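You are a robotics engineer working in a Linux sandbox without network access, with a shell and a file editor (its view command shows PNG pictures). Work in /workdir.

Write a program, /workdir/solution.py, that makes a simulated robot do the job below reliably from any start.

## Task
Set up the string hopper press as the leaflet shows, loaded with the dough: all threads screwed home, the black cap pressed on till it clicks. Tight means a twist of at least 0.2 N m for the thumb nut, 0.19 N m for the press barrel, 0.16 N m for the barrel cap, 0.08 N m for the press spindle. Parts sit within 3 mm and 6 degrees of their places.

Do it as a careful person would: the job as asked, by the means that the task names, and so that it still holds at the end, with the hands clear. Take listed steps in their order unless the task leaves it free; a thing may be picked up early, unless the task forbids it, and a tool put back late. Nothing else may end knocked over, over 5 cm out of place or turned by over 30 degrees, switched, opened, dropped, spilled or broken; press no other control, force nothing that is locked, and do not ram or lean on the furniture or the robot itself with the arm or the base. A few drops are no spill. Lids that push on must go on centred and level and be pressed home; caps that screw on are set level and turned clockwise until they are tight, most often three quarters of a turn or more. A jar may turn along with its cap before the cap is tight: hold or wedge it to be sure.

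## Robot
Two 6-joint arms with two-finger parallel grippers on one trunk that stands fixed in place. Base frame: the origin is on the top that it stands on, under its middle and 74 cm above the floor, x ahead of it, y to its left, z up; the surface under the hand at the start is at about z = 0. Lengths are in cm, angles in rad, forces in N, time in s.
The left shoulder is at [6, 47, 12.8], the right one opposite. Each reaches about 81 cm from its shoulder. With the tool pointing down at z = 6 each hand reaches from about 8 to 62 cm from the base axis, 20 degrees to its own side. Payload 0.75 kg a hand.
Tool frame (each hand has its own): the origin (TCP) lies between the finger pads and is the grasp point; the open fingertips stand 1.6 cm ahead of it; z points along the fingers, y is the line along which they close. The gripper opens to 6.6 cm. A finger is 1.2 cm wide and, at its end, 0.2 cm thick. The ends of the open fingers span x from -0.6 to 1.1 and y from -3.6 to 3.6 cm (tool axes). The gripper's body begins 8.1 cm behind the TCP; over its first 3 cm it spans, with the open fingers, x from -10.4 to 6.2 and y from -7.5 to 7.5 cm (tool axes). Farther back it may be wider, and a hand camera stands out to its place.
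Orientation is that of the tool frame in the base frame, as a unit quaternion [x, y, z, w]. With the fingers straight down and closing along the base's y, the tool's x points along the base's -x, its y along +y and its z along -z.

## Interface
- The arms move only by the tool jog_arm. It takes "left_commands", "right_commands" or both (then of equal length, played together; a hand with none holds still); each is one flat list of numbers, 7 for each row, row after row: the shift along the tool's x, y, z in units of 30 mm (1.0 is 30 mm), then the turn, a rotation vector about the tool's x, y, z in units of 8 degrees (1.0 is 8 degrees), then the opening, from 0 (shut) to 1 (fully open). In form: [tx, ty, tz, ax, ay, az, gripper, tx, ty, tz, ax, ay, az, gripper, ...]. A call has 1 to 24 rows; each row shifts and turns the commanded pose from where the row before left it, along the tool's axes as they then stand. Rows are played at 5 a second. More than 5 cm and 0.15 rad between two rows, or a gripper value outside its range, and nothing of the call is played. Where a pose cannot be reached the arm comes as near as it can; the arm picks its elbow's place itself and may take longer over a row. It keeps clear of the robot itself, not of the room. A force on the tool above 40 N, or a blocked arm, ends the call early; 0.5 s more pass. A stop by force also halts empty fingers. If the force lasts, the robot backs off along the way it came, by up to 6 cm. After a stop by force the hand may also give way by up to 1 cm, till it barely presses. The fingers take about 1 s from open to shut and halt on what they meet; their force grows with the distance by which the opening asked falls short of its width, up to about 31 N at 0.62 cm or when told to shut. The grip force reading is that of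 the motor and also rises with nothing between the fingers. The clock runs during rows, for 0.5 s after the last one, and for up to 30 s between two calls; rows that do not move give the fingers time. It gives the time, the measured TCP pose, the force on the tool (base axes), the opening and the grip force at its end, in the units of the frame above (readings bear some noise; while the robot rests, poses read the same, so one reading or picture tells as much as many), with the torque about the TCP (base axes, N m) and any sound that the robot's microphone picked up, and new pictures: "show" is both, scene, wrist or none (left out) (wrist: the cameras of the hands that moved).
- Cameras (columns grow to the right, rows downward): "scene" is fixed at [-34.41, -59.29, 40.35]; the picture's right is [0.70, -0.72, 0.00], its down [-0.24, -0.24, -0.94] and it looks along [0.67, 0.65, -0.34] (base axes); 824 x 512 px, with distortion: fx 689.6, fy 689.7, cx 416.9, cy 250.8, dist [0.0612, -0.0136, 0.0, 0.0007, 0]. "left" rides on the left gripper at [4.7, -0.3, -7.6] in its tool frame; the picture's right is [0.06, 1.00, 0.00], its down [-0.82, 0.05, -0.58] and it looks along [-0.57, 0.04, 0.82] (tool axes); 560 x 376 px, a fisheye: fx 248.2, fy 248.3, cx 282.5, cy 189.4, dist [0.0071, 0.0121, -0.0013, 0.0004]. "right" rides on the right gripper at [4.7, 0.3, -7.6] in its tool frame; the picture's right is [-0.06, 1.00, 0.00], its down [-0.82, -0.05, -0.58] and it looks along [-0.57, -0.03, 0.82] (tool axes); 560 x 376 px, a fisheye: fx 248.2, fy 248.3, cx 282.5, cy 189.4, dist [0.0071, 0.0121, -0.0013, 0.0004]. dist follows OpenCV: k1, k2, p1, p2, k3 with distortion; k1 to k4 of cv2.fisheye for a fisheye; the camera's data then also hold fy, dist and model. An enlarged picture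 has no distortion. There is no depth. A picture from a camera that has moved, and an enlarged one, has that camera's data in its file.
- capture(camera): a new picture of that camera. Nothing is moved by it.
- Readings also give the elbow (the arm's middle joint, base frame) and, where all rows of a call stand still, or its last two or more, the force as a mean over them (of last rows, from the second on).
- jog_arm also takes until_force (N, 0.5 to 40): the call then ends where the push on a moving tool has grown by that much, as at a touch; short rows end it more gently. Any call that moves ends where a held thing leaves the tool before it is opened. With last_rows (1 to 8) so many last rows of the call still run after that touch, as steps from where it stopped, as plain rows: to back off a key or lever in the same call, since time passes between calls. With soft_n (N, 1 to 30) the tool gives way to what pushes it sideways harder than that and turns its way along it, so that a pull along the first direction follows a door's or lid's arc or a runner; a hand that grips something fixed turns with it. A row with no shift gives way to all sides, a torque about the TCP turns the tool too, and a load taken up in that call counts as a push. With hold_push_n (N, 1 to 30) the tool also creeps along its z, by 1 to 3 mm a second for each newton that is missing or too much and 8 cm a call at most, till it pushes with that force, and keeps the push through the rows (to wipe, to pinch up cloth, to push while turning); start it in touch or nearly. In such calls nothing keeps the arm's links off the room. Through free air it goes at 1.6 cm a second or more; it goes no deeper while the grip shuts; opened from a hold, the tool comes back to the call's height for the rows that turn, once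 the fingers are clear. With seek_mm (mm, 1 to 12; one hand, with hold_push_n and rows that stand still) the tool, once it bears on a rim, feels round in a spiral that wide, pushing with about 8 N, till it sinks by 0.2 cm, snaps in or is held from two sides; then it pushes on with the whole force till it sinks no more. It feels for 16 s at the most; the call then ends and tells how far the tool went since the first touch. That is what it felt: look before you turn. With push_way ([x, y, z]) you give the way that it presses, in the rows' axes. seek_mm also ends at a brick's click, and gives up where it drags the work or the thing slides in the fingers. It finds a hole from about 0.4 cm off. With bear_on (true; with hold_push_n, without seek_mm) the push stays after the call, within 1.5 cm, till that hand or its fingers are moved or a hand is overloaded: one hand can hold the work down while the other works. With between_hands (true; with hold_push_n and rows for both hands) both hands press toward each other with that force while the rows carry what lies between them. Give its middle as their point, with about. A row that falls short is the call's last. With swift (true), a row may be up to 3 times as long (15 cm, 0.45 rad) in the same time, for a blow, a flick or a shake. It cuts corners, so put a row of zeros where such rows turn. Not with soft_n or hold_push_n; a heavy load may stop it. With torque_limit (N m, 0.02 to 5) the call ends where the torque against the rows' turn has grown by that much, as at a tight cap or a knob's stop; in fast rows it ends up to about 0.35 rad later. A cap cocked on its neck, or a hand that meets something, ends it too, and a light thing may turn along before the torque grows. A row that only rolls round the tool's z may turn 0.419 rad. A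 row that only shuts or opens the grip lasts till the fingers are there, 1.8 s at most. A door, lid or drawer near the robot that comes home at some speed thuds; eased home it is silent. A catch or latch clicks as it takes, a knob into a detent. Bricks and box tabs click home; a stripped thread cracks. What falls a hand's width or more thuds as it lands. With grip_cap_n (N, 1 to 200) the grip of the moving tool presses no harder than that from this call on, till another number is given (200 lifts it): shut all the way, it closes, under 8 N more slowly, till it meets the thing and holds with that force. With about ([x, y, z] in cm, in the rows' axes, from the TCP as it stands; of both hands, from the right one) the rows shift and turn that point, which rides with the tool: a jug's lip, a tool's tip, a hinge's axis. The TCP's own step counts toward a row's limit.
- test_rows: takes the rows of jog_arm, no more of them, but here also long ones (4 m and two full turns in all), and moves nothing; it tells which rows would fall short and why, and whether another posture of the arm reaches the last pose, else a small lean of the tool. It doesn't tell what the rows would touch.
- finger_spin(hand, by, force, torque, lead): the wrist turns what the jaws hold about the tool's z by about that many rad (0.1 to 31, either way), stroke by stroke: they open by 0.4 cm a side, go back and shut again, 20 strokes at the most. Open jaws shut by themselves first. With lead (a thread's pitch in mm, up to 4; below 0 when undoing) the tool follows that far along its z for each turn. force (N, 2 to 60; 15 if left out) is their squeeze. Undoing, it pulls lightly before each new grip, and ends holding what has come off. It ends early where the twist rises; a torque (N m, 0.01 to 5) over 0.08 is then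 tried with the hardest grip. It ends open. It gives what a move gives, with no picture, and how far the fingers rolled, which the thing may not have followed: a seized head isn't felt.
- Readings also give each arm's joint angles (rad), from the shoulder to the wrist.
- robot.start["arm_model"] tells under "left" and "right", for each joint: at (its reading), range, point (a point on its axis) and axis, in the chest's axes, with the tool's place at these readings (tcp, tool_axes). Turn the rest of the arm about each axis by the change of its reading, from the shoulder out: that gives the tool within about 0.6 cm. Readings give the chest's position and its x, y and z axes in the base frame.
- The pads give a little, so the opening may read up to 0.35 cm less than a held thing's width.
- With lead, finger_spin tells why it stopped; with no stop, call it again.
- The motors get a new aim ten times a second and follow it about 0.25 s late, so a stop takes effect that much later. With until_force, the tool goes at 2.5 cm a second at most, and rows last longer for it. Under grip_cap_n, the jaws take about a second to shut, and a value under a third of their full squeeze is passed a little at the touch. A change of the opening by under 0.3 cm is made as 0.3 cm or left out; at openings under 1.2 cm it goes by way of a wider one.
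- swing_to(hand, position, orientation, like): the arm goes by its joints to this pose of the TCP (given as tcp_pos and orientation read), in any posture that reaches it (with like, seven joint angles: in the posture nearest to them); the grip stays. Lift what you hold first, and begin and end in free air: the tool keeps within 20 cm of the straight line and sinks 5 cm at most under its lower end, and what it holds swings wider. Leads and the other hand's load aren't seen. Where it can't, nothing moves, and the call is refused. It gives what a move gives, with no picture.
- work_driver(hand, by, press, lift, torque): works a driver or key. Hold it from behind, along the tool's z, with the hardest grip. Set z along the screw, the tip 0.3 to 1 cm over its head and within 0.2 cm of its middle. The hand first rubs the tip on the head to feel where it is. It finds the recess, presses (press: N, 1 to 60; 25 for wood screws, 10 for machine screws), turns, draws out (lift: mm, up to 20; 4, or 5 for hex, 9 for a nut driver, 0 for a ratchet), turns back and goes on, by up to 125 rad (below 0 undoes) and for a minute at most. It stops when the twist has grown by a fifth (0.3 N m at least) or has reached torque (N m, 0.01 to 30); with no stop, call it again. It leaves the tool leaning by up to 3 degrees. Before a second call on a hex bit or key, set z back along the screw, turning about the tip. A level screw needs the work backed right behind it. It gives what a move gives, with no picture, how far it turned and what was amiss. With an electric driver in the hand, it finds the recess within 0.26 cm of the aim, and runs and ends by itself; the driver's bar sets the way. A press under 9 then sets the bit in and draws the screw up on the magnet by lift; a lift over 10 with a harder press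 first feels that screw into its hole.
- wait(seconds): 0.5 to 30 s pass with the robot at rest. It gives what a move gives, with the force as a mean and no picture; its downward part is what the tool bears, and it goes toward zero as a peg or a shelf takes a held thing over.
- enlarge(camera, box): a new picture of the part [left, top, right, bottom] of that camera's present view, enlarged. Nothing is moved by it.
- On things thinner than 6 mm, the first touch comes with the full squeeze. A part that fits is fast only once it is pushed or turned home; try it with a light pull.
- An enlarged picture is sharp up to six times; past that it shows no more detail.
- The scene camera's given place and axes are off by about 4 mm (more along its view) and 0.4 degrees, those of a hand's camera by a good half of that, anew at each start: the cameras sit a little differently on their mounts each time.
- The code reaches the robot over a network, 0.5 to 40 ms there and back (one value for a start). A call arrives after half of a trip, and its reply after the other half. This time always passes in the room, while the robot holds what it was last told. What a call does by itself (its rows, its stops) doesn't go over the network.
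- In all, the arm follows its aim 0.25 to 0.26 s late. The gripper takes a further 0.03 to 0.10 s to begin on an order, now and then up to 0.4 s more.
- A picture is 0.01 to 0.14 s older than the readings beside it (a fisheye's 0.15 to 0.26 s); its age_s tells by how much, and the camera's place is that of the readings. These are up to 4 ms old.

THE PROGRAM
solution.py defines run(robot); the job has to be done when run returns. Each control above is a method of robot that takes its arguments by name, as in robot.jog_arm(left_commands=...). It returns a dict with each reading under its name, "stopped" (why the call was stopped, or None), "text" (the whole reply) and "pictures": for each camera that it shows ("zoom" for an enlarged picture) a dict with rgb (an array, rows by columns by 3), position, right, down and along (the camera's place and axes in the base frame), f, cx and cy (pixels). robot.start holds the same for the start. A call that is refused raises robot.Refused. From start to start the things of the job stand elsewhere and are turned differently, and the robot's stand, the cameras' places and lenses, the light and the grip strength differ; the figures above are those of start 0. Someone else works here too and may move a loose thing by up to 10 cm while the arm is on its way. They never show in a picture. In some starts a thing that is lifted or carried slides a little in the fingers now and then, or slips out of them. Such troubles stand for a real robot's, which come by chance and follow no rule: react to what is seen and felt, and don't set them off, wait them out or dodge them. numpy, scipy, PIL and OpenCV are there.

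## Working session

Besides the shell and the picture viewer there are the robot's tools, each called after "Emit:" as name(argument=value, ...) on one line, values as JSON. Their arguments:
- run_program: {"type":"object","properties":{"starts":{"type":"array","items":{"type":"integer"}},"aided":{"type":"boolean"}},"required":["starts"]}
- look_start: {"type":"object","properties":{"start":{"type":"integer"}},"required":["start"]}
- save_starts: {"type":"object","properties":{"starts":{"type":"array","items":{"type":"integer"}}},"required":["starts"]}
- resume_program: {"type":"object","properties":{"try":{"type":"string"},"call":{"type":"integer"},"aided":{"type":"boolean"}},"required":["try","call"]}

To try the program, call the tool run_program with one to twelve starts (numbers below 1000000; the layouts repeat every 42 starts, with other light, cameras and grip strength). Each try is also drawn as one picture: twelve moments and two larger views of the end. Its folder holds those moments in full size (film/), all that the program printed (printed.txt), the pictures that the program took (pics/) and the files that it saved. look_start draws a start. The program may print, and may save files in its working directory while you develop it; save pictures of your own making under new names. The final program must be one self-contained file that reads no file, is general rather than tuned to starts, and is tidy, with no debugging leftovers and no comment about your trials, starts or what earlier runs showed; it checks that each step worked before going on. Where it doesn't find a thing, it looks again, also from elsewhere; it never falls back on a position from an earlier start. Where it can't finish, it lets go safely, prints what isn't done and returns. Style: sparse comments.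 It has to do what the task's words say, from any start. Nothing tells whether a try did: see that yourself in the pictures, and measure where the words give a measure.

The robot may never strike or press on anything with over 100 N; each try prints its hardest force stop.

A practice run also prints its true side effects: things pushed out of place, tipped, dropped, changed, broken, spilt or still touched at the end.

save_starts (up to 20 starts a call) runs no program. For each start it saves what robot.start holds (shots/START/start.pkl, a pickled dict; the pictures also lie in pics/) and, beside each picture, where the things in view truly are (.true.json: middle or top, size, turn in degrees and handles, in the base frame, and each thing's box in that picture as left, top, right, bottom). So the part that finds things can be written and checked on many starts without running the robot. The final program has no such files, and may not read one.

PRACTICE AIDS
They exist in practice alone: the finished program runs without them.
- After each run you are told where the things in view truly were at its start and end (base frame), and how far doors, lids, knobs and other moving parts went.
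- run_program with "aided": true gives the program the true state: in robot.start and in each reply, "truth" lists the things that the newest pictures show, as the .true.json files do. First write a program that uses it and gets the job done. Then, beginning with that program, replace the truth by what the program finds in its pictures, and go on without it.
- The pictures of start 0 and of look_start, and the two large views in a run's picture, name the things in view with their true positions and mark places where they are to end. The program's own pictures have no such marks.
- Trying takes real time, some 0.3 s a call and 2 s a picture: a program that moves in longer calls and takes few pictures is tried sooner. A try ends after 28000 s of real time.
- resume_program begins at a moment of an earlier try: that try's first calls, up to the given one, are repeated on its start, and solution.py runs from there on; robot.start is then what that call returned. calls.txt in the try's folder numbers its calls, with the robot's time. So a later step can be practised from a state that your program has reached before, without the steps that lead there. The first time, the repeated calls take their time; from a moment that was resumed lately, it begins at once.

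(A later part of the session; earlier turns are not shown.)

```bash
cd /workdir && cat src/g_spot.py
```

```text
# ---------------------------------------------------------------- finding things

Patch = namedtuple("Patch", "wide pixels place colours whole")
WORK_AREA = Block((-3, -54, -9), (62, 65, 9))


def find_boards(views):
    """Where the two pale boards lie, to which the rest of the furniture belongs."""
    grid = np.mgrid[0:68:0.4, -60:68:0.4, 0.8:1].transpose(1, 2, 3, 0)[:, :, 0]
    slopes = np.zeros(grid.shape[:2] + (2,))
    for view in views:
        light, seen = view.sample(view.light(1.0)[1], grid)
        light[~seen | (norm(grid - view.pose[:3, 3], axis=2) > 2.5 * view.pose[2, 3])] = np.nan
        slopes += np.nan_to_num(np.clip(np.dstack(np.gradient(light)), -0.25, 0.25))
    slopes = cv2.GaussianBlur(slopes, (0, 0), 1.0)
    shifts, best = np.mgrid[-35:25, -45:35].reshape(2, -1).T, (-np.inf, None)
    rims = [np.linspace(square(1), np.roll(square(1), -1, 0), 21, axis=1) * (b.high - b.low)[:2] / 2
            + (b.high + b.low)[:2] / 2 for b in BOARDS]
    points, inward = np.concatenate(rims).reshape(-1, 2), np.tile(np.repeat([(0, -1), (1, 0), (0, 1), (-1, 0)], 21, 0), (2, 1))
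    for yaw in np.arange(-8, 8.1, 1) * DEG:
        R = about_z(yaw)[:2, :2]
        cells = np.round((points @ R.T - grid[0, 0, :2]) / 0.4).astype(int) + shifts[:, None]
        cells = np.clip(cells, 0, np.array(grid.shape[:2]) - 1)
        score = (slopes[cells[..., 0], cells[..., 1]] * (inward @ R.T)).sum((1, 2)) * (1 - abs(yaw))
        if score.max() > best[0]:
            best = score.max(), shift(*shifts[score.argmax()] * 0.4) @ spin(yaw)
    anchor, boards = best[1], Shape(*BOARDS, colour="white")
    return refine(views, boards, anchor, belief(anchor, (1, 1, 0.01), (1e-4, 1e-4, 0.03)), 6.0, finest=1.5).pose


def fit_boards(room, views):
    """Measures each board by itself, in the views of the arm on its side."""
    for k, (arm, board) in enumerate(zip(room.arms, BOARDS)):
        middle = frame(p=(board.low + board.high) / 2)
        shape, guess = Shape((board, inverse(middle)), colour="white"), room.boards[k] @ middle
        prior = belief(guess, (1.5, 1.5, 0.05), (0.002, 0.002, 0.05))
        fit = max((refine([view for view in views if view.arm is arm], shape, guess, prior, slack, finest=1.5)
                   for slack in (7.0, 14.0, 24.0)), key=Fit.merit)
        note("board", arm, fit, guess)
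        if fit.score > 0.45 and fit.count > 200:
            room.boards[k] = fit.pose @ inverse(middle)


def floor_height(room, points):
    """The height of the wood under some points, and which wood it is: table, board or base."""
    flat = np.reshape(points, (-1, 3)) * (1, 1, 0) + 0.45 * Z
    wood = 1 * (Shape(*zip(BOARDS, room.boards)).distance(flat) < 0)
    wood[PLATE_SOLID.distance(carry(inverse(room.base), flat)) < 0] = 2
    return np.array([0, 0.9, PLATE])[wood], wood


def strangeness(room, view, known):
    """How far each pixel's hue is from that of the woods round it; zero where nothing is sought."""
    r, g, b = view.light(0.8)
    hue, pixels = cv2.merge([r - g, g - b]), np.indices(r.shape)[::-1].reshape(2, -1).T
    ground, eye = view.ground(pixels, 0.9), view.pose[:3, 3]
    sought = (view.free.ravel() > 0) & (norm(ground - eye, axis=1) < 2.0 * eye[2]) & view.shows(pixels, 0)
    view.inner = cv2.erode(np.uint8(sought.reshape(r.shape)), np.ones((9, 9), np.uint8)) > 0
    sought &= WORK_AREA.distance(carry(inverse(room.anchor), ground)) < 0
    sought[sought] = known.first_hit(eye, ground[sought] - eye) > 1.1
    sought = cv2.erode(sought.reshape(r.shape).astype(np.uint8), np.ones((5, 5), np.uint8)) > 0
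    wood, far = floor_height(room, ground)[1].reshape(r.shape), np.full(r.shape, 9.0)
    for k in range(3):
        own = sought & (wood == k)
        if own.sum() > 300:
            woody = own & (hue[..., 0] > 0.06) & (hue[..., 0] < 0.65) & (hue[..., 1] < 0.8)
            usual = np.median(hue[woody if woody.any() else own], 0)
            for _ in range(3):
                weight = np.float32(own * np.exp(-(norm(hue - usual, axis=2) / 0.1) ** 2))[..., None]
                total = cv2.blur(cv2.blur(np.dstack([hue * weight, weight]), (41, 41)), (41, 41))
                usual = (total[..., :2] + 0.01 * usual) / (total[..., 2:] + 0.01)
            near = cv2.dilate(np.uint8(wood == k), np.ones((25, 25), np.uint8)) > 0
            far = np.where(near, np.minimum(far, norm(hue - usual, axis=2) / (0.3 + norm(usual, axis=2))), far)
    return np.where(sought & (far < 9), far, 0)


def patches(room, view, known):
    """Patches of a wide view that are neither wood nor anything known."""
    strange, (r, g, b), found = strangeness(room, view, known), view.light(0.8), []
    brush = cv2.getStructuringElement(cv2.MORPH_ELLIPSE, (int(0.3 * view.f[0] / view.pose[2, 3]) * 2 + 1,) * 2)
    mask = cv2.morphologyEx(np.uint8(strange > 0.2), cv2.MORPH_OPEN, np.ones((2, 2), np.uint8))
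    view.strange = cv2.morphologyEx(cv2.morphologyEx(mask, cv2.MORPH_CLOSE, brush), cv2.MORPH_OPEN, brush)
    count, labels = cv2.connectedComponents(cv2.morphologyEx(view.strange, cv2.MORPH_CLOSE, brush))
    for k in range(1, count):
        own = labels == k
        pixels = np.argwhere(own)[:, ::-1]
        place = view.ground(pixels.mean(0), 2.0)
        area = len(pixels) * (norm(place - view.pose[:3, 3]) / view.f[0]) ** 2
        if area > 1.2 and (strange[own] > 0.27).mean() * area > 0.6:
            warm, yellow = (r - g)[own], (g - b)[own]
            shares = {"brass": (yellow > 0.5) & (warm < 0.6), "red": warm > 0.6, "plain": (warm < 0.25) & (yellow < 0.25)}
            found.append(Patch(view, pixels, place, {name: share.mean() * area for name, share in shares.items()},
                               view.inner[own].all()))
    return found


# each kind's hue and the least area of it (square cm), its tilts at rest on level ground, its other likely tilts,
# those that it has only after a fall, and the step between the attitudes that are tried
Look = namedtuple("Look", "hue least resting leaning fallen step")
LOOKS = {
    **{name: Look("brass", 0.5, [0, 90, 180], [14, 28], [45, 65, 90, 135, 160, 180], 18) for name in NESTS},
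    "steel disc": Look("plain", 2, [0, 90, 180], [12, 24, 36], [50, 70, 90, 135, 160], 15),
    "saucer": Look("plain", 8, [0, 180], [8, 16], [26, 38], 10),
    "bridge": Look("brass", 8, [0], [0], [12, 26], 6),
    "nut": Look("brass", 0.3, [0, 90, 180], [15, 32, 50, 70, 110, 160], [], 18),
    "dough": Look("plain", 2, [0, 90], [15, 45, 60, 75], [30], 15),
    "barrel": Look("brass", 8, [0, 93.6, 180], [12, 72, 84, 104], [26, 42, 58, 120], 12),
    "piston": Look("brass", 0.3, [0, 90, 129], [14, 28, 42], [65, 110, 155, 180], 15),
    "cap": Look("brass", 0.8, [0, 90, 134, 180], [12, 24], [42, 65, 110, 157], 15),
    "spindle": Look("brass", 0.8, [80.5], [60, 70, 92, 104], [0, 15, 30, 45, 120], 9),
    "wheel": Look("red", 4, [0, 180], [14], [30, 50, 70, 150, 166], 15),
    "black cap": Look("plain", 0.5, [0, 90, 180], [18, 35, 55, 72, 110], [], 20),
}
BORE = Lathe([(0, 0), (2.4, 0), (2.4, 8.5), (0, 8.5)])
OUTLINES = {kind: surface_balls(shape, 0.5)[:, :3] for kind, shape in SHAPES.items()}


def attitudes(kind, tilts):
    step = LOOKS[kind].step
    turns = np.arange(0, 360 / FOLDS[kind], min(step, 15)) if kind in FOLDS and kind != "spindle" else [0]
    return [turn(heading(a) * t * DEG) @ about_z(b * DEG) for t in tilts for b in turns
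            for a in np.linspace(0, 2 * np.pi, max(1, int(360 / step * np.sin(t * DEG))), endpoint=False)]


def stature(kind, R):
    """How high a part's middle is over what it lies on."""
    return -((OUTLINES[kind] - SHAPES[kind].middle) @ R[2]).min()


def oddness(room, kind, pose):
    """How unlikely it is that a part lies like this."""
    slant = min(tilt(pose), np.pi - tilt(pose)) / DEG if kind == "dough" else tilt(pose) / DEG
    middle = carry(pose, SHAPES[kind].middle)
    ledge = np.ptp(floor_height(room, middle + 1.2 * (carry(pose, OUTLINES[kind]) - middle))[0]) > 0
    leaning = abs(np.subtract(LOOKS[kind].resting, slant)).min() > 3
    return leaning * (0.02 if ledge else 0.12) + 0.15 * (slant > 115 or slant > 60 and kind in ("piston", "cap", "steel disc", *NESTS))


def worth(fit):
    return (fit.score - 0.1) * (min(fit.count, 400) / 200) ** 0.3


def at_scale(view, point, scale):
    """The view made smaller, to no less than `scale` pixels a cm at a point."""
    return view.reduced(max(1, int(view.f[0] / norm(point - view.pose[:3, 3]) / scale)))


def proposals(room, views, kind, place, reach, accept=lambda R: True, others=None):
    """Fits of a kind of part in all its likely attitudes; `place` gives its middle for each of them."""
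    shape, look, found = SHAPES[kind], LOOKS[kind], []
    handled = any(thing.handled and thing.kind == kind and thing.seat is None for thing in room.things.values())
    for tilts, give in (([t for t in look.resting if t not in look.fallen], 0.01), (look.leaning + handled * look.fallen, 0.15)):
        guesses = [frame(R, place(R) - R @ shape.middle) for R in attitudes(kind, tilts) if accept(R)]
        for view in views if guesses else []:
            middle = carry(guesses[0], shape.middle)
            small = at_scale(view, middle, max(34 / shape.radius, 6))
            pixels = reach * small.f[0] / norm(middle - view.pose[:3, 3])
            for start, guess in search(small, shape, guesses, pixels, None, 2, 3, 4.0):
                found.append(refine([at_scale(v, middle, 20) for v in views], shape, start.pose,
                                    belief(guess, (3, 3, 0.4), (give, give, 0.15), np.eye(3)), 4.0, others, guess, 4.0))
    return found


def covered(patch, shape, pose):
    """The share of a shape's image that is not wood, and the pixels of the patch that this image covers."""
    wide = patch.wide
    corners = wide.project(carry(pose, shape.corners))
    grid = np.stack(np.meshgrid(*np.linspace(corners.min(0), corners.max(0), 28).T), -1).reshape(-1, 2)
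    grid = grid[wide.shows(grid)].round().astype(int)
    rays = wide.rays_out(np.r_[grid, patch.pixels[::len(patch.pixels) // 300 + 1]]) @ pose[:3, :3]
    hit = np.isfinite(shape.first_hit(carry(inverse(pose), wide.pose[:3, 3]), rays))
    inside = grid[hit[:len(grid)]]
    return wide.strange[inside[:, 1], inside[:, 0]].sum() / (len(inside) + 1), hit[len(grid):]


def candidates(room, patch, view, kinds):
    """The few parts and poses that look most like one patch."""
    floor, middle, found = floor_height(room, patch.place)[0][0], patch.pixels.mean(0), []
    spread = norm(patch.wide.ground(patch.pixels, 2.0) - patch.place, axis=1).max()
    for kind in kinds:
        shape, own = SHAPES[kind], []
        if patch.colours[LOOKS[kind].hue] >= LOOKS[kind].least:
            place = lambda R: patch.wide.ground(middle, floor + 0.1 + stature(kind, R))
            for fit in proposals(room, [view], kind, place, max(1.2, spread - 0.5 * shape.radius)):
                filled, claim = covered(patch, shape, fit.pose)
                own.append((worth(fit) + 0.5 * (filled + claim.mean()) - oddness(room, kind, fit.pose), kind, fit.pose))
        found += sorted(own, key=lambda c: -c[0])[:2]
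    return sorted(found, key=lambda c: -c[0])[:6]


def identify(room, looks, kinds):
    """Weighs each candidate against all close-ups of its place; returns the kinds and poses that explain them best."""
    weighed = []
    for value, kind, pose in [c for look in looks for c in candidates(room, *look, sorted(set(kinds)))]:
        shape, values, claims, poses = SHAPES[kind], [], {}, []
        middle = carry(pose, shape.middle)
        for k, (patch, view) in enumerate(looks if value > 0.7 else []):
            if norm(patch.place - middle) < 9 and view.shows(view.project(middle)) and covered(patch, shape, pose)[1].any():
                fit = refine([at_scale(view, middle, 20)], shape, pose, belief(pose, 0.25, 0.02), 7.0, spacing=4.0)
                filled, claims[k] = covered(patch, shape, fit.pose)
                values.append(worth(fit) + 0.5 * (filled + claims[k].mean()))
                poses.append(difference(fit.pose, pose))
        if values:
            value = (np.mean(values) + np.median(values)) / 2 - 0.08 / len(values) - oddness(room, kind, pose)
            weighed.append((value, kind, stepped(pose, np.mean(poses, 0)), claims))
    wanted, taken, found = list(kinds), {}, []
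    for value, kind, pose, claims in sorted(weighed, key=lambda c: -c[0]):
        shared = np.mean([(claim & taken.get(k, False)).sum() / (claim.sum() + 1) for k, claim in claims.items()])
        if kind in wanted and value > 0.95 and shared < 0.4:
            wanted.remove(kind)
            taken.update({k: claim | taken.get(k, False) for k, claim in claims.items()})
            found.append((kind, pose, value))
    return found


class Finder:
    STATIONS = [(17, 22), (37, 33), (22, -19), (39, -27), (36, 3), (14, 33), (30, -38), (30, 46), (46, -10), (15, -5)]

    def __init__(self, room, eyes):
        self.room, self.eyes, self.views = room, eyes, deque(maxlen=12)

    def rolled(self, arm, q, rolls):
        """Goes to the same place with the wrist rolled to each angle in turn, where there is room."""
        room = self.room
        for roll in rolls:
            joints = np.r_[q[:5], roll]
            if room.clearance(arm, joints, room.body(arm), room.solids())[0] > 1.2 and room.allowed(arm, joints, 1.0):
                room.travel(arm, joints)
                arm.rest()
                yield roll

    def over(self, point, height):
        """The nearer free arm that can look down on a point, and its joints."""
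        for arm in sorted(self.room.arms, key=lambda arm: norm(arm.shoulder - point)):
            if not arm.load:
                self.room.make_way(arm)
                arm.grip(WIDEST)
                q = vantage(self.room, arm, point, (0, 0, height), (0, 15, 30, 45))
                if q is not None:
                    return arm, q
        return None, None

    def find_base(self, near, yaws):
        """Looks round over a place, and over others beside it, for the base with all that sits on it."""
        shape, steps, views = self.room.assembly()[1], np.linspace(-12, 12, 6), []
        guesses = [shift(near[0] + x, near[1] + y) @ spin(yaw) for x in steps for y in steps for yaw in yaws]
        for offset in ((0, 0), (-7, 5), (6, -5)):
            arm, q = self.over(np.r_[np.add(near[:2], offset), 0], max(24, shape.high[2] + 6))
            fits = []
            for _ in self.rolled(arm, q, np.array([2.1, 0, -2.1]) * np.sign(arm.q[5])) if arm else []:
                views.append(arm.picture())
                fits.append(match(views[-1:], shape, guesses, 1.4, 0.1, keep=10))
                note("base", arm, fits[-1], guesses[0])
                if fits[-1].score > 0.6 and fits[-1].count > 200:
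                    break
            best = max(fits, key=Fit.merit, default=Fit(None))
            if best.score > 0.4:
                self.room.set_base(best.pose)
                self.eyes.base_lost = False
                return views
        raise Trouble("the base is nowhere to be seen")

    def scan(self, place, height, looks):
        """Looks round from over a place and takes a close-up of each patch that is not known."""
        room, first = self.room, len(looks)
        arm, q = self.over(np.r_[place[:2], 0], height)
        barrel = room.things["barrel"].pose
        known = Shape(*room.fixed(), *[piece for piece in room.loose() if piece[0] is not PLATE_SOLID.pieces[0][0]],
                      *[(BORE, barrel)] * (barrel is not None))
        for _ in self.rolled(arm, q, np.array([2.1, 0, -2.1]) * np.sign(arm.q[5])) if arm else []:
            wide = arm.picture()
            self.views.append(wide)
            for patch in patches(room, wide, known):
                near = [k for k, (old, _) in enumerate(looks) if norm(old.place - patch.place) < 3]
                poor = [k for k in near if not looks[k][0].whole]
                fresh = not near or patch.whole and len(near) - len(poor) < 3 and all(k in poor for k in near if k >= first)
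                if fresh and norm(patch.place - wide.pose[:3, 3]) < 1.55 * wide.pose[2, 3]:
                    rim = wide.ground(cv2.convexHull(np.int32(patch.pixels))[:, 0], 2.0)
                    looks.append((patch, arm.picture(rim, 14)))

    def name(self, looks, things):
        whole = [look for look in looks if look[0].whole
                 or not any(other.whole and norm(other.place - look[0].place) < 4 for other, _ in looks)]
        found = identify(self.room, whole, [thing.kind for thing in things])
        note("found", self.room.arms[0], found, whole)
        for kind, pose, _ in found:
            next(thing for thing in things if thing.kind == kind and thing.pose is None).pose = pose
        return [look[0].place for look in whole
                if all(norm(carry(pose, SHAPES[kind].middle) - look[0].place) > SHAPES[kind].radius * 0.5 for kind, pose, _ in found)]

    def lost(self):
        return [thing for thing in self.room.things.values()
                if thing.pose is None and all(arm.load is not thing for arm in self.room.arms)]

    def survey(self):
        """Finds all loose parts anew; where one is missing, looks again from elsewhere."""
        for thing in self.room.things.values():
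            if thing.seat is None:
                thing.lose()
        stations = carry(self.room.anchor, np.c_[self.STATIONS, np.zeros(len(self.STATIONS))])
        for places, height in ((stations[:4], 26), (stations[4:7], 22), (stations[7:], 24)):
            looks = []
            for place in places if self.lost() else []:
                self.scan(place, height, looks)
            if height == 26:
                fit_boards(self.room, self.views)
            odd, looks = self.name(looks, self.lost()), []
            for k, place in enumerate(odd if self.lost() else []):
                if all(norm(place - other) > 12 for other in odd[:k]):
                    self.scan(place, 18, looks)
            self.name(looks, self.lost())
        self.room.make_way(None)

    def rummage(self, thing, centre):
        """Seeks a part by its edges alone, on and between the known things round a place; returns its likeliest poses."""
        room, kind, views, fits = self.room, thing.kind, [], []
        centre, near = np.r_[centre[:2], 2], norm(centre[:2] - room.base[:2, 3]) < 14
        arm, q = self.over(centre, max(15, room.assembly()[1].high[2] + 3) if near else 15)
        for _ in self.rolled(arm, q, np.array([2.1, 0, -2.1]) * np.sign(arm.q[5])) if arm else []:
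            if near and not views:
                self.eyes.station(arm)
            view = arm.picture(around(centre, 13))
            width = int(0.17 * view.f[0] / norm(centre - view.pose[:3, 3]) + 0.5)
            for pixel in outline(view, Shape(*room.loose()), np.eye(4), 2.0)[1]:
                cv2.circle(view.free, pixel.round().astype(int), width, 0, -1)
            views.append(view)
        solids, known, eye = room.solids(), Shape(*room.loose()), centre + 300 * Z
        rays = np.mgrid[-12:12.1, -12:12.1, :1].reshape(3, -1).T - eye[2] * Z
        tops = eye + rays * np.minimum(Shape(*zip(BOARDS, room.boards), *room.rests(), *known.pieces).first_hit(eye, rays), 1)[:, None]
        cells = np.unique(np.round((tops - centre) / (5, 5, 2.5)), axis=0, return_inverse=True)[1].ravel()
        for k in range(cells.max() + 1):
            top = tops[cells == k].mean(0)
            if norm((top - centre)[:2]) < 13:
                fits += proposals(room, views, kind, lambda R: top + stature(kind, R) * Z, 3.0)
        poses, found = [], []
        for fit in sorted(fits, key=worth, reverse=True)[:60]:
            fit = refine(views, thing.shape, fit.pose, belief(fit.pose, 0.5, 0.1), 3.0, known, spacing=4.0)
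            points = carry(fit.pose, OUTLINES[kind])
            if -0.45 < min(solids.distance(points).min(), points[:, 2].min()) < 0.7:
                found.append(fit)
        for fit in sorted(found, key=worth, reverse=True):
            if all(norm(carry(fit.pose - pose, thing.shape.middle)) > 1.5 for pose in poses) and len(poses) < 3:
                note("rummage " + thing.name, arm, fit, fit.pose, views[0], thing.shape, known, views)
                poses += [fit.pose] * (fit.score > 0.25)
        return poses

    def leads(self, thing, last):
        """Tries one way after another to find a part; yields whenever it has a pose, telling whether that is a mere guess."""
        for offsets, height, centre in (([(-5, -3), (6, 4)], 20, last), ([(8, -9), (-6, 10)], 26, None), ([], 0, self.room.base[:3, 3])):
            looks = []
            for offset in offsets:
                self.scan(last[:2] + offset, height, looks)
            self.name(looks, [thing]) if offsets else self.survey()
            yield False
            for thing.pose in self.rummage(thing, centre) if centre is not None and thing.handled else []:
                yield True

    def study(self, thing, sure=False):
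        """Measures from two sides how a part lies; tells whether it is there."""
        if thing.pose is None:
            return False
        room, shape, middle, axis = self.room, thing.shape, thing.middle(), thing.pose[:3, 2]
        arm, q = self.over(middle, 4 + 1.3 * shape.radius)
        rolls = [q[5], wrap(q[5] + np.pi) * 0.93] if arm else []
        views = [self.eyes.close_up(arm, shape, thing.pose, 1.5) for _ in self.rolled(arm, q, rolls)]
        if views:
            small, others = [at_scale(view, middle, 20) for view in views], self.eyes.cover([thing])
            value = lambda fit: worth(fit) - oddness(room, thing.kind, fit.pose)
            fits = proposals(room, views, thing.kind, lambda R: middle, 1.2, lambda R: abs(R[:, 2] @ axis) > 0.6, others)
            fits = sorted(fits, key=value)[-2:] + [match(small, shape, [thing.pose], 0.5, 0.1, others)]
            fit = max((polish(small, shape, fit, fit.pose, 0.5, (0.15, 0.15, 1.0), others) for fit in fits), key=value)
            if tilt(fit.pose) < 4 * DEG:
                fit.pose = righted(fit.pose, shape.middle)
            note("study " + thing.name, arm, fit, thing.pose, small[0], shape, others, views)
            if fit.score < thing.proof(sure):
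                thing.pose, thing.searches = None, thing.searches + (not sure)
                return False
            thing.pose = fit.pose
        room.make_way(None)
        return True

    def locate(self, thing):
        """Makes sure of how a part lies, searching for it where it has gone."""
        thing.last = thing.last if thing.pose is None else thing.middle()
        if thing.misses < 2 and self.study(thing):
            return
        thing.pose, thing.misses = None, 0
        thing.leads = thing.leads or self.leads(thing, thing.last)
        if not any(self.study(thing, guessed) for guessed in thing.leads):
            thing.leads = None
            raise Trouble(f"the {thing.name} is nowhere to be seen")
```

```bash
cd /workdir && cat src/f_room.py src/g_sight.py
```

```text
# ---------------------------------------------------------------- keeping clear

def finger_balls():
    balls, back = [], 0.12
    while back < 9:
        r = min(0.12 + 0.19 * back, 1.25)
        low, high = max(min(-0.6, -0.36 * back), -2.9) + 0.8 * r, min(1.0 + 0.32 * back, 3.4) - 0.8 * r
        for x in np.linspace(low, high, 2 + int((high - low) / max(0.35, 1.3 * r))):
            balls.append((x, r + min(0.1 * back, 0.7), 1.6 - back, r))
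        back += max(0.3, 1.1 * r)
    return np.array(balls)


FINGER = finger_balls()
HAND_BALLS = np.array([(x, y, -10.0, 2.0) for x in (-1.2, 1.2) for y in (-6, -3, 0, 3, 6)]
                      + [(5.2, 0, -8.0, 1.4), (-5.0, 0, -13.5, 2.2), (0, 0, -13.5, 3.0), (0, 0, -17, 3.2), (0, 0, -20.5, 3.6)]
                      + [(x, y, z, 2.0) for x, z in ((-9.6, -11.8), (-7.6, -13)) for y in (-1, 1)])


def hand_balls(gap):
    fingers = FINGER + (0, gap / 2, 0, 0)
    return np.r_[fingers, fingers * (1, -1, 1, 1), HAND_BALLS]


def surface_balls(shape, spacing=0.8):
    """Points spread over a shape, as balls of no size."""
    points = np.concatenate([shape.edges(shape.middle + 40 * unit(way), spacing)[0]
                             for way in ((1, 0.1, 0.5), (-1, 0.1, -0.5), (0.1, 1, -0.5), (0.1, -1, 0.5))])
    points = points[np.unique(np.round(points / spacing * 1.5), axis=0, return_index=True)[1]]
    return np.c_[points, np.zeros(len(points))]


BOARDS = [Block((20.5, 20, 0), (50.5, 48, 0.9)), Block((20.5, -35, 0), (50.5, -8, 0.9))]
RESTS = [Shape(*[Block((42.7, y - 0.4, 0.9), (49.3, y + 0.4, 1.9)) for y in (32.6, 42.6)]),
         Shape(Block((43.3, -32.35, 0.9), (47.4, -28.25, 3.3)))]
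WALLS = Shape(Block((-60, 67.9, 0), (90, 90, 99)), Block((72, -90, 0), (90, 90, 99)),
              (Block((0, -22.3, 0), (12, 22.3, 29)), shift(53.8, 6.4) @ spin(35 * DEG, Y)))
POLE = Shape(Lathe([(0, 0), (5.6, 0), (5.6, 5), (4.2, 5), (4.2, 11), (0, 11)]),
             (Lathe([(0, 0), (2.6, 0), (2.6, 70), (0, 70)]), shift(z=9) @ spin(-15 * DEG, Y)))
ARM_FOOT = Shape(Lathe([(0, 0), (7.3, 0), (7.3, 8.3), (6.2, 9), (6.2, 15), (0, 17)]), Block((-20, -5, 0), (0, 5, 6)),
                 *[(Block((-10.3, -4.3, 0), (10.3, 4.3, 1.05)), spin(k * np.pi / 4)) for k in range(4)])


class Thing:
    """A part: loose at `pose`, in a hand at `in_hand`, or on the base at `seat`."""

    def __init__(self, name, kind):
        self.name, self.kind, self.shape, self.grip = name, kind, SHAPES[kind], GRIPS[kind]
        self.pose = self.in_hand = self.seat = self.leads = None
        self.handled = self.fallen = self.shifted = self.tight = self.done = False
        self.searches = self.misses = self.leeway = self.turns = 0
        self.last = np.array([30.0, 0, 0])

    def proof(self, sure=False):
        """The score that a fit must reach; less once a search has borne the place out."""
        faint = self.kind in ("nut", "spindle")
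        return (0.33 if faint else 0.5) if sure else max((0.28 if faint else 0.38) - 0.06 * self.searches, 0.2)

    def lose(self, place=None):
        self.last = place if place is not None else self.last if self.pose is None else self.middle()
        self.pose = self.seat = None

    def solid(self):
        return self.shape.placed(self.pose)

    def middle(self):
        return carry(self.pose, self.shape.middle)


class Room:
    """All that the arms must keep clear of."""

    def __init__(self, arms):
        self.arms, self.things, self.anchor, self.base = arms, {}, shift(-5, -10), None
        self.boards = [self.anchor] * 2
        self.unseen = [Block((0, -60, 0), (58, 60, 10))]
        self.trunk = POLE + Shape(*[piece for arm in arms
                                    for piece in ARM_FOOT.placed(frame(p=arm.shoulder * (1, 1, 0))).pieces])

    def set_base(self, pose):
        self.base = pose
        for thing in self.things.values():
            if thing.seat is not None:
                thing.pose = pose @ thing.seat

    def assembly(self, skip=()):
        """The parts that sit on the base, and their shape together with the base's own fittings."""
        seated = [thing for thing in self.things.values() if thing.seat is not None and thing not in skip]
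        return seated, Shape(*BASE.pieces, *[piece for thing in seated for piece in thing.shape.placed(thing.seat).pieces])

    def loose(self, skip=()):
        pieces = [piece for thing in self.things.values() if thing not in skip and thing.pose is not None
                  for piece in thing.solid().pieces]
        if self.base is not None and "base" not in skip:
            pieces += (BASE + PLATE_SOLID).placed(self.base).pieces
        return pieces

    def fixed(self):
        return self.trunk.pieces + WALLS.placed(self.anchor).pieces

    def rests(self):
        return [piece for rest, M in zip(RESTS, self.boards) for piece in rest.placed(M).pieces]

    def solids(self, skip=()):
        return Shape(*self.fixed(), *zip(BOARDS, self.boards), *self.rests(), *self.loose(skip), *self.unseen)

    def link_balls(self, arm, q):
        _, elbow, wrist = arm.bare(arm.true_joints(q))
        balls = [(arm.shoulder + s * (elbow - arm.shoulder), 5.0) for s in (0.5, 0.67, 0.84, 1)]
        balls += [(elbow + s * (wrist - elbow), 3.8) for s in (0.17, 0.34, 0.5, 0.67, 0.84)]
        return np.stack([np.c_[centre, np.full(len(q), r)] for centre, r in balls], 1)

    def clearance(self, arm, q, balls, solids, most=2.5, links=True):
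        """How far the hand (and the arm) stays from everything, for each set of joints."""
        q = np.atleast_2d(q)
        M = arm.tool(q)
        placed = np.einsum("nij,bj->nbi", M[:, :3, :3], balls[:, :3]) + M[:, None, :3, 3]
        placed = np.concatenate([placed, np.broadcast_to(balls[:, 3:], placed.shape[:2] + (1,))], 2)
        if links:
            placed = np.concatenate([placed, self.link_balls(arm, q)], 1)
        flat = placed.reshape(-1, 4)
        room = np.minimum(solids.distance(flat[:, :3], flat[:, 3] + most), flat[:, 2]) - flat[:, 3]
        room = room.reshape(len(q), -1).min(1)
        if links:
            upper = unit(arm.bare(q)[1] - arm.shoulder)[:, None]
            own = placed[:, np.flatnonzero(balls[:, 3] > 1.2)]
            room = np.minimum(room, (norm(cross(own[..., :3] - arm.shoulder, upper), axis=2) - own[..., 3] - 4.0
                                     + 99 * (((own[..., :3] - arm.shoulder) * upper).sum(2) < 0)).min(1))
        for other in self.arms:
            if other is not arm and links:
                M = other.tool()
                theirs = np.r_[self.link_balls(other, other.q[None])[0],
                               [(*carry(M, (x, 0, z)), r) for x, z, r in ((0, -3, 6), (-2, -11, 10), (0, -19, 4))]]
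                big = placed[:, placed[0, :, 3] > 1.2][:, :, None]
                room = np.minimum(room, (norm(big[..., :3] - theirs[:, :3], axis=3) - big[..., 3] - theirs[:, 3]).min((1, 2)))
        return room

    def allowed(self, arm, path, stray=0.0):
        """The robot keeps wide of its own body, so near it the robot is asked."""
        path = np.atleast_2d(path)
        points = np.concatenate([carry(M, np.r_[HAND_BALLS[:, :3], [Z]]) for M in arm.tool(path)])
        near = np.flatnonzero(self.trunk.distance(points, 7.5).reshape(len(path), -1).min(1) < 7.5)
        return not len(near) or arm.permits(path[near[::-1 - len(near) // 14][::-1]], stray)

    def body(self, arm, gap=None):
        balls = hand_balls(arm.gap if gap is None else gap)
        if arm.load:
            own = surface_balls(arm.load.shape)
            balls = np.r_[balls, np.c_[carry(arm.load.in_hand, own[:, :3]), own[:, 3]]]
        return balls

    def route(self, arm, goal, margin):
        """Joint waypoints to a goal that keep a margin from everything."""
        balls, solids = self.body(arm), self.solids()
        ends = np.array([arm.q, goal])
        tight = np.minimum(self.clearance(arm, ends, balls, solids), margin) - 0.15

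        def span(a, b):
            return norm((a - b) * LEVERS, axis=-1)

        def free(a, b):
            q = np.linspace(a, b, 2 + int(span(a, b) / 1.5))
            need = np.minimum(margin, np.minimum(*[t + 0.055 * margin ** 2 * span(q, end) for t, end in zip(tight, ends)]))
            return (all((self.clearance(arm, q[k::3], balls, solids) >= need[k::3]).all() for k in range(min(3, len(q))))
                    and self.allowed(arm, q[1:]))

        def raised(q):
            M = arm.tool(q)
            lifts = [moved(M, height * way) for height in (3, 6, 10, 15, 21) for way in (Z, -M[:3, 2])]
            solved, reached = arm.solve(lifts)
            bent = [q - np.array([0, a, b, 0, c, 0]) for a, b, c in
                    ((0.12, 0, 0), (0.3, 0, 0), (0.5, 0, 0), (0.3, -0.3, 0), (0.5, -0.4, 0), (0, 0.3, -0.3), (0, 0.6, -0.6))]
            return [q] + [w for w in [*solved[reached], *bent] if (w > LOWEST).all() and (w < HIGHEST).all()]

        if free(arm.q, goal):
            return [goal]
        outs, ins, known = raised(arm.q), raised(goal), {}
        middle = np.array([0, 0.05, 1.35, 0, 1.74, 0]) + (arm.q + goal) / 2 * (1, 0, 0, 0, 0, 1)
        ways = [[a, b] for a in outs for b in ins] + [[a, middle, b] for a in outs for b in ins]
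        for way in sorted(ways, key=lambda w: sum(map(span, [arm.q] + w, w + [goal]))):
            legs = list(zip([arm.q] + way, way + [goal]))
            for a, b in [legs[0], legs[-1]] + legs[1:-1]:
                key = a.tobytes() + b.tobytes()
                if key not in known:
                    known[key] = free(a, b)
                if not known[key]:
                    break
            else:
                return way + [goal]
        return None

    def travel(self, arm, goal, speed=3.0):
        arm.sync()
        for margin in (2.2, 1.5, 0.7)[not arm.load:] if goal is not None else ():
            path = self.route(arm, goal, margin)
            if path:
                return arm.follow(path, speed)
        raise Trouble("no free way for the arm")

    def withdraw(self, arm):
        """Backs straight out of a tight place: up with a load, else along the fingers."""
        straight, out = Z if arm.load else -arm.tool()[:3, 2], heading(arm.q[0])
        for way in (straight, unit(straight + 0.5 * out), unit(Z + out)):
            poses = np.array([moved(arm.tool(), way * distance) for distance in range(11)])
            q, reached = arm.solve(poses)
            space = np.where(reached, np.minimum(self.clearance(arm, q, self.body(arm), self.solids()), 1.5), -9)
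            if space.argmax() == 0 or self.allowed(arm, q[1:space.argmax() + 1]):
                break
        if space.argmax() > 0:
            arm.line(poses[space.argmax()], 0.7)

    def make_way(self, worker):
        """Parks the other arms, high over their own sides."""
        for arm in self.arms:
            q = arm.solve(frame(downward(np.pi), (40, arm.side * 40, 27)))[0]
            if arm is not worker and abs(arm.q - q).max() > 0.1:
                self.travel(arm, q)


def strain(q):
    """A cost that grows toward the limits of the joints and for a stretched or folded arm."""
    room = np.minimum(q - LOWEST, HIGHEST - q)
    return (np.maximum(1 - room / (0.2, 0.2, 0.55, 0.5, 0.25, 0.25), 0) ** 2).sum(-1) * 3 + 0.3 * q[..., 3] ** 2


def downward(roll, lean=0.0, toward=0.0):
    """Tool axes: the camera on the side `roll`, the fingers leaning out toward `toward`."""
    return turn(cross(heading(toward), Z) * lean) @ np.array([heading(roll), cross(-Z, heading(roll)), -Z]).T


def vantage(room, arm, target, at=(1.0, 0, 9.0), leans=(0, 20, 40), liking=None, margin=2.0):
    """Joints that bring a point to the place `at` of the tool frame."""
    out = np.arctan2(*(target - arm.shoulder)[1::-1])
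    axes = np.array([downward(roll, lean * DEG, toward) for roll in np.arange(16) * np.pi / 8 for lean in leans
                     for toward in (out + np.arange(8) * np.pi / 4 if lean else [0])])
    M = np.array([frame(R, target - R @ at) for R in axes])
    q, reached = arm.solve(M)
    cost = strain(q) + 2 * np.arccos(np.clip(-axes[:, 2, 2], -1, 1)) + norm((q - arm.q) * LEVERS, axis=1) / 60
    cost = cost + (liking(M) if liking else 0)
    order = [k for k in np.argsort(cost) if reached[k]]
    balls, solids = room.body(arm), room.solids()
    for first in range(0, len(order), 16):
        some = q[order[first:first + 16]]
        for joints in some[room.clearance(arm, some, balls, solids, margin + 0.1) >= margin]:
            if room.allowed(arm, joints, 1.0):
                return joints
    return None


# ---------------------------------------------------------------- looking at things

def around(point, radius):
    return point + radius * np.r_[np.eye(3), -np.eye(3)]


def tilt(pose):
    return angle_between(pose[:3, 2], Z)


def righted(pose, about=(0, 0, 0)):
    """The same pose with its axis straight up."""
    R = swing(pose[:3, 2], Z) @ pose[:3, :3]
    return frame(R, carry(pose, about) - R @ about)


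def unspun(pose, like):
    """The turn about its own axis that makes a pose most like another."""
    R = pose[:3, :3].T @ like[:3, :3]
    return spin(np.arctan2(R[1, 0] - R[0, 1], R[0, 0] + R[1, 1]))


def spins(kind, pose):
    """The pose in all turns about its axis that look different."""
    period = 2 * np.pi / FOLDS.get(kind, 1)
    return [pose @ spin(wrap(a, period)) for a in (np.arange(0, period, 0.2) if kind in FOLDS and kind != "bridge" else [0])]


class Eyes:
    def __init__(self, room):
        self.room, self.sightings, self.base_lost = room, Sightings(room.arms), False

    def cover(self, skip=()):
        """Whatever may hide something else from view."""
        pieces = self.room.loose(skip)
        for arm in self.room.arms:
            if arm.load and arm.load not in skip:
                pieces += arm.load.shape.placed(arm.tool() @ arm.load.in_hand).pieces
        return Shape(*pieces) if pieces else None

    def close_up(self, arm, shape, pose, margin=1.2):
        return arm.picture(around(carry(pose, shape.middle), max(4.0, 0.9 * shape.radius + margin)))

    def station(self, arm, place=0.5, skip=()):
        """Finds the base, with all that sits on it, in a new wide picture."""
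        room, view = self.room, arm.picture()
        seated, shape = room.assembly(skip)
        level = righted(room.base)
        level[2, 3] = 0
        fit = match([view], shape, [level], (place, place, 0.3), (0.01, 0.01, 0.02 + 0.03 * place), self.cover(["base"] + seated))
        note("station", arm, fit, room.base)
        self.base_lost = fit.score < 0.35 or fit.count < 40
        if self.base_lost:
            raise Trouble("the base is not where it was")
        room.set_base(fit.pose)

    def loose_thing(self, arm, thing):
        """Measures a thing from where the hand is."""
        view, others = self.close_up(arm, thing.shape, thing.pose), self.cover([thing])
        fit = match([view], thing.shape, [thing.pose], 0.6, (0.05, 0.05, 0.1), others)
        fit = polish([view], thing.shape, fit, thing.pose, 0.5, (0.1, 0.1, 1.0), others)
        if tilt(fit.pose) < 4 * DEG:
            level = righted(fit.pose, thing.shape.middle)
            fit = refine([view], thing.shape, level, belief(level, 0.6, (0.005, 0.005, 0.1)), 3.0, others)
        note(thing.name, arm, fit, thing.pose, view, thing.shape)
        if fit.score < thing.proof():
            raise Trouble(f"the {thing.name} is not where it was")
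        thing.pose = fit.pose

    def closely(self, view, shape, point, others, twist=0.006):
        """Fits a shape given in the base's axes near one of its points; the fit's pose is that of the base."""
        pivot = frame(p=point)
        shape, guess = shape.placed(inverse(pivot)), self.room.base @ pivot
        fit = match([view], shape, [guess], (0.15, 0.15, 0.08), (0.003, 0.003, twist), others)
        if fit.score < 0.3:
            fit = max(fit, match([view], shape, [guess], (0.4, 0.4, 0.1), (0.003, 0.003, twist), others), key=Fit.merit)
        note("mate", view.arm, fit, guess, view, shape, others)
        fit.pose = fit.pose @ inverse(pivot)
        return fit

    def mate(self, arm, thing, mouth, radius):
        """Measures closely what a part is to go onto; returns where the base would be by that."""
        view = arm.picture(around(carry(self.room.base, mouth), radius))
        fit = self.closely(view, thing.shape.placed(thing.seat) if thing else BASE, mouth, self.cover([thing or "base"]),
                           0.1 if thing and thing.kind == "spindle" else 0.006)
        if fit.score < 0.25:
            raise Trouble("the place for the part is not seen")
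        return fit.pose

    def seat_of(self, arm, thing):
        """Fits a part that sits on the base, against all else in the same close-up; the pose is in the base's axes."""
        room = self.room
        self.station(arm, skip=[thing])
        view, (seated, rest) = self.close_up(arm, thing.shape, thing.pose, 1.8), room.assembly([thing])
        fit = self.closely(view, rest, carry(thing.seat, thing.shape.middle), self.cover(["base"] + seated))
        if fit.score > 0.3 and fit.count > 60:
            room.set_base(fit.pose)
        others = self.cover([thing])
        fit = match([view], thing.shape, spins(thing.kind, thing.pose), 0.2, (0.04, 0.04, 0.12), others)
        fit = polish([view], thing.shape, fit, thing.pose, 0.2, (0.06, 0.06, 1.0), others)
        note("seat " + thing.name, arm, fit, thing.pose, view, thing.shape, others)
        fit.pose = inverse(room.base) @ fit.pose
        return fit

    def in_fingers(self, arm):
        """Fits the load as it was held, or as it may have slid or swung since; the pose is in the tool's axes."""
        thing, tool = arm.load, arm.tool()
        shape, pivot = thing.shape, frame(p=carry(inverse(thing.in_hand), (0.3, 0, 1.0)))
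        if thing.kind == "dough":
            way = unit(thing.in_hand[1, :3] * (1, 1, 0))
            shape = Shape(Squashed(shape.pieces[0][0], way, min(arm.gap / 3.3, 1)), colour="white")
        shape, guess = shape.placed(inverse(pivot)), tool @ thing.in_hand @ pivot
        view = self.close_up(arm, shape, guess)
        swung = [turned(guess, tool[:3, 1] * a * DEG, (0, 0, 0)) for a in (0, 8, -8, 17, -17, 28, -28, 40, -40, 55, -55)]
        fits = [match([view], shape, [guess], (0.15, 0.06, 0.12), (0.02, 0.04, 0.08), axes=tool[:3, :3]),
                match([view], shape, swung, (0.4, 0.12, 0.4), (0.05, 0.12, 0.12), axes=tool[:3, :3])]
        for fit in fits:
            note("held " + thing.name, arm, fit, guess, view, shape)
            fit.pose = inverse(tool) @ fit.pose @ inverse(pivot)
        return fits[fits[1].score > fits[0].score + 0.06]

    def held_thing(self, arm):
        """Measures how the load sits between the fingers."""
        thing, fit = arm.load, self.in_fingers(arm)
        if fit.score < min(thing.proof() - 0.05, 0.25):
            thing.searches += 1
            raise Trouble(f"the {thing.name} is not seen in the hand")
        thing.in_hand = fit.pose

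    def check_hold(self, arm):
        fit = self.in_fingers(arm)
        slip = difference(fit.pose, arm.load.in_hand)
        if fit.score > 0.27 and (norm(slip[:2]) > 0.25 or abs(slip[2]) > 0.45 or norm(slip[3:5]) > 5 * DEG):
            raise Trouble(f"the {arm.load.name} has slid in the fingers")

    def outlook(self, arm, pose, points):
        """A free pose near this one from which the camera sees most of these points."""
        room = self.room
        lens = arm.masked(arm.lens, arm.q, arm.gap)
        held = arm.load.shape.placed(inverse(arm.mount) @ arm.load.in_hand) if arm.load else None
        flat = unit(cross(pose[:3, 1], Z))
        flat, across = flat * np.sign(flat @ pose[:3, 0]), cross(Z, flat)
        shifts = np.array([up * Z - back * flat + side * across for up in (0, 2, 4) for back in (0, 2, 3.5, 5, 6.5)
                           for side in (0, -3, 3, -6, 6)])
        poses = np.array([moved(pose, by) for by in shifts])
        q, reached = arm.solve(poses)
        worth = []
        for M in poses:
            local = carry(inverse(M @ arm.mount), points)
            seen = lens.shows(lens.pixels(local), 8)
            worth.append((seen & (held.first_hit(np.zeros(3), local) > 1) if held else seen).mean())
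        order = [k for k in np.argsort(0.04 * norm(shifts, axis=1) + 0.03 * strain(q) - worth) if reached[k]]
        balls, solids = room.body(arm), room.solids()
        for k in order:
            if room.clearance(arm, q[k], balls, solids)[0] > 0.7:
                return q[k]
        raise Trouble("no free place to look from")
```

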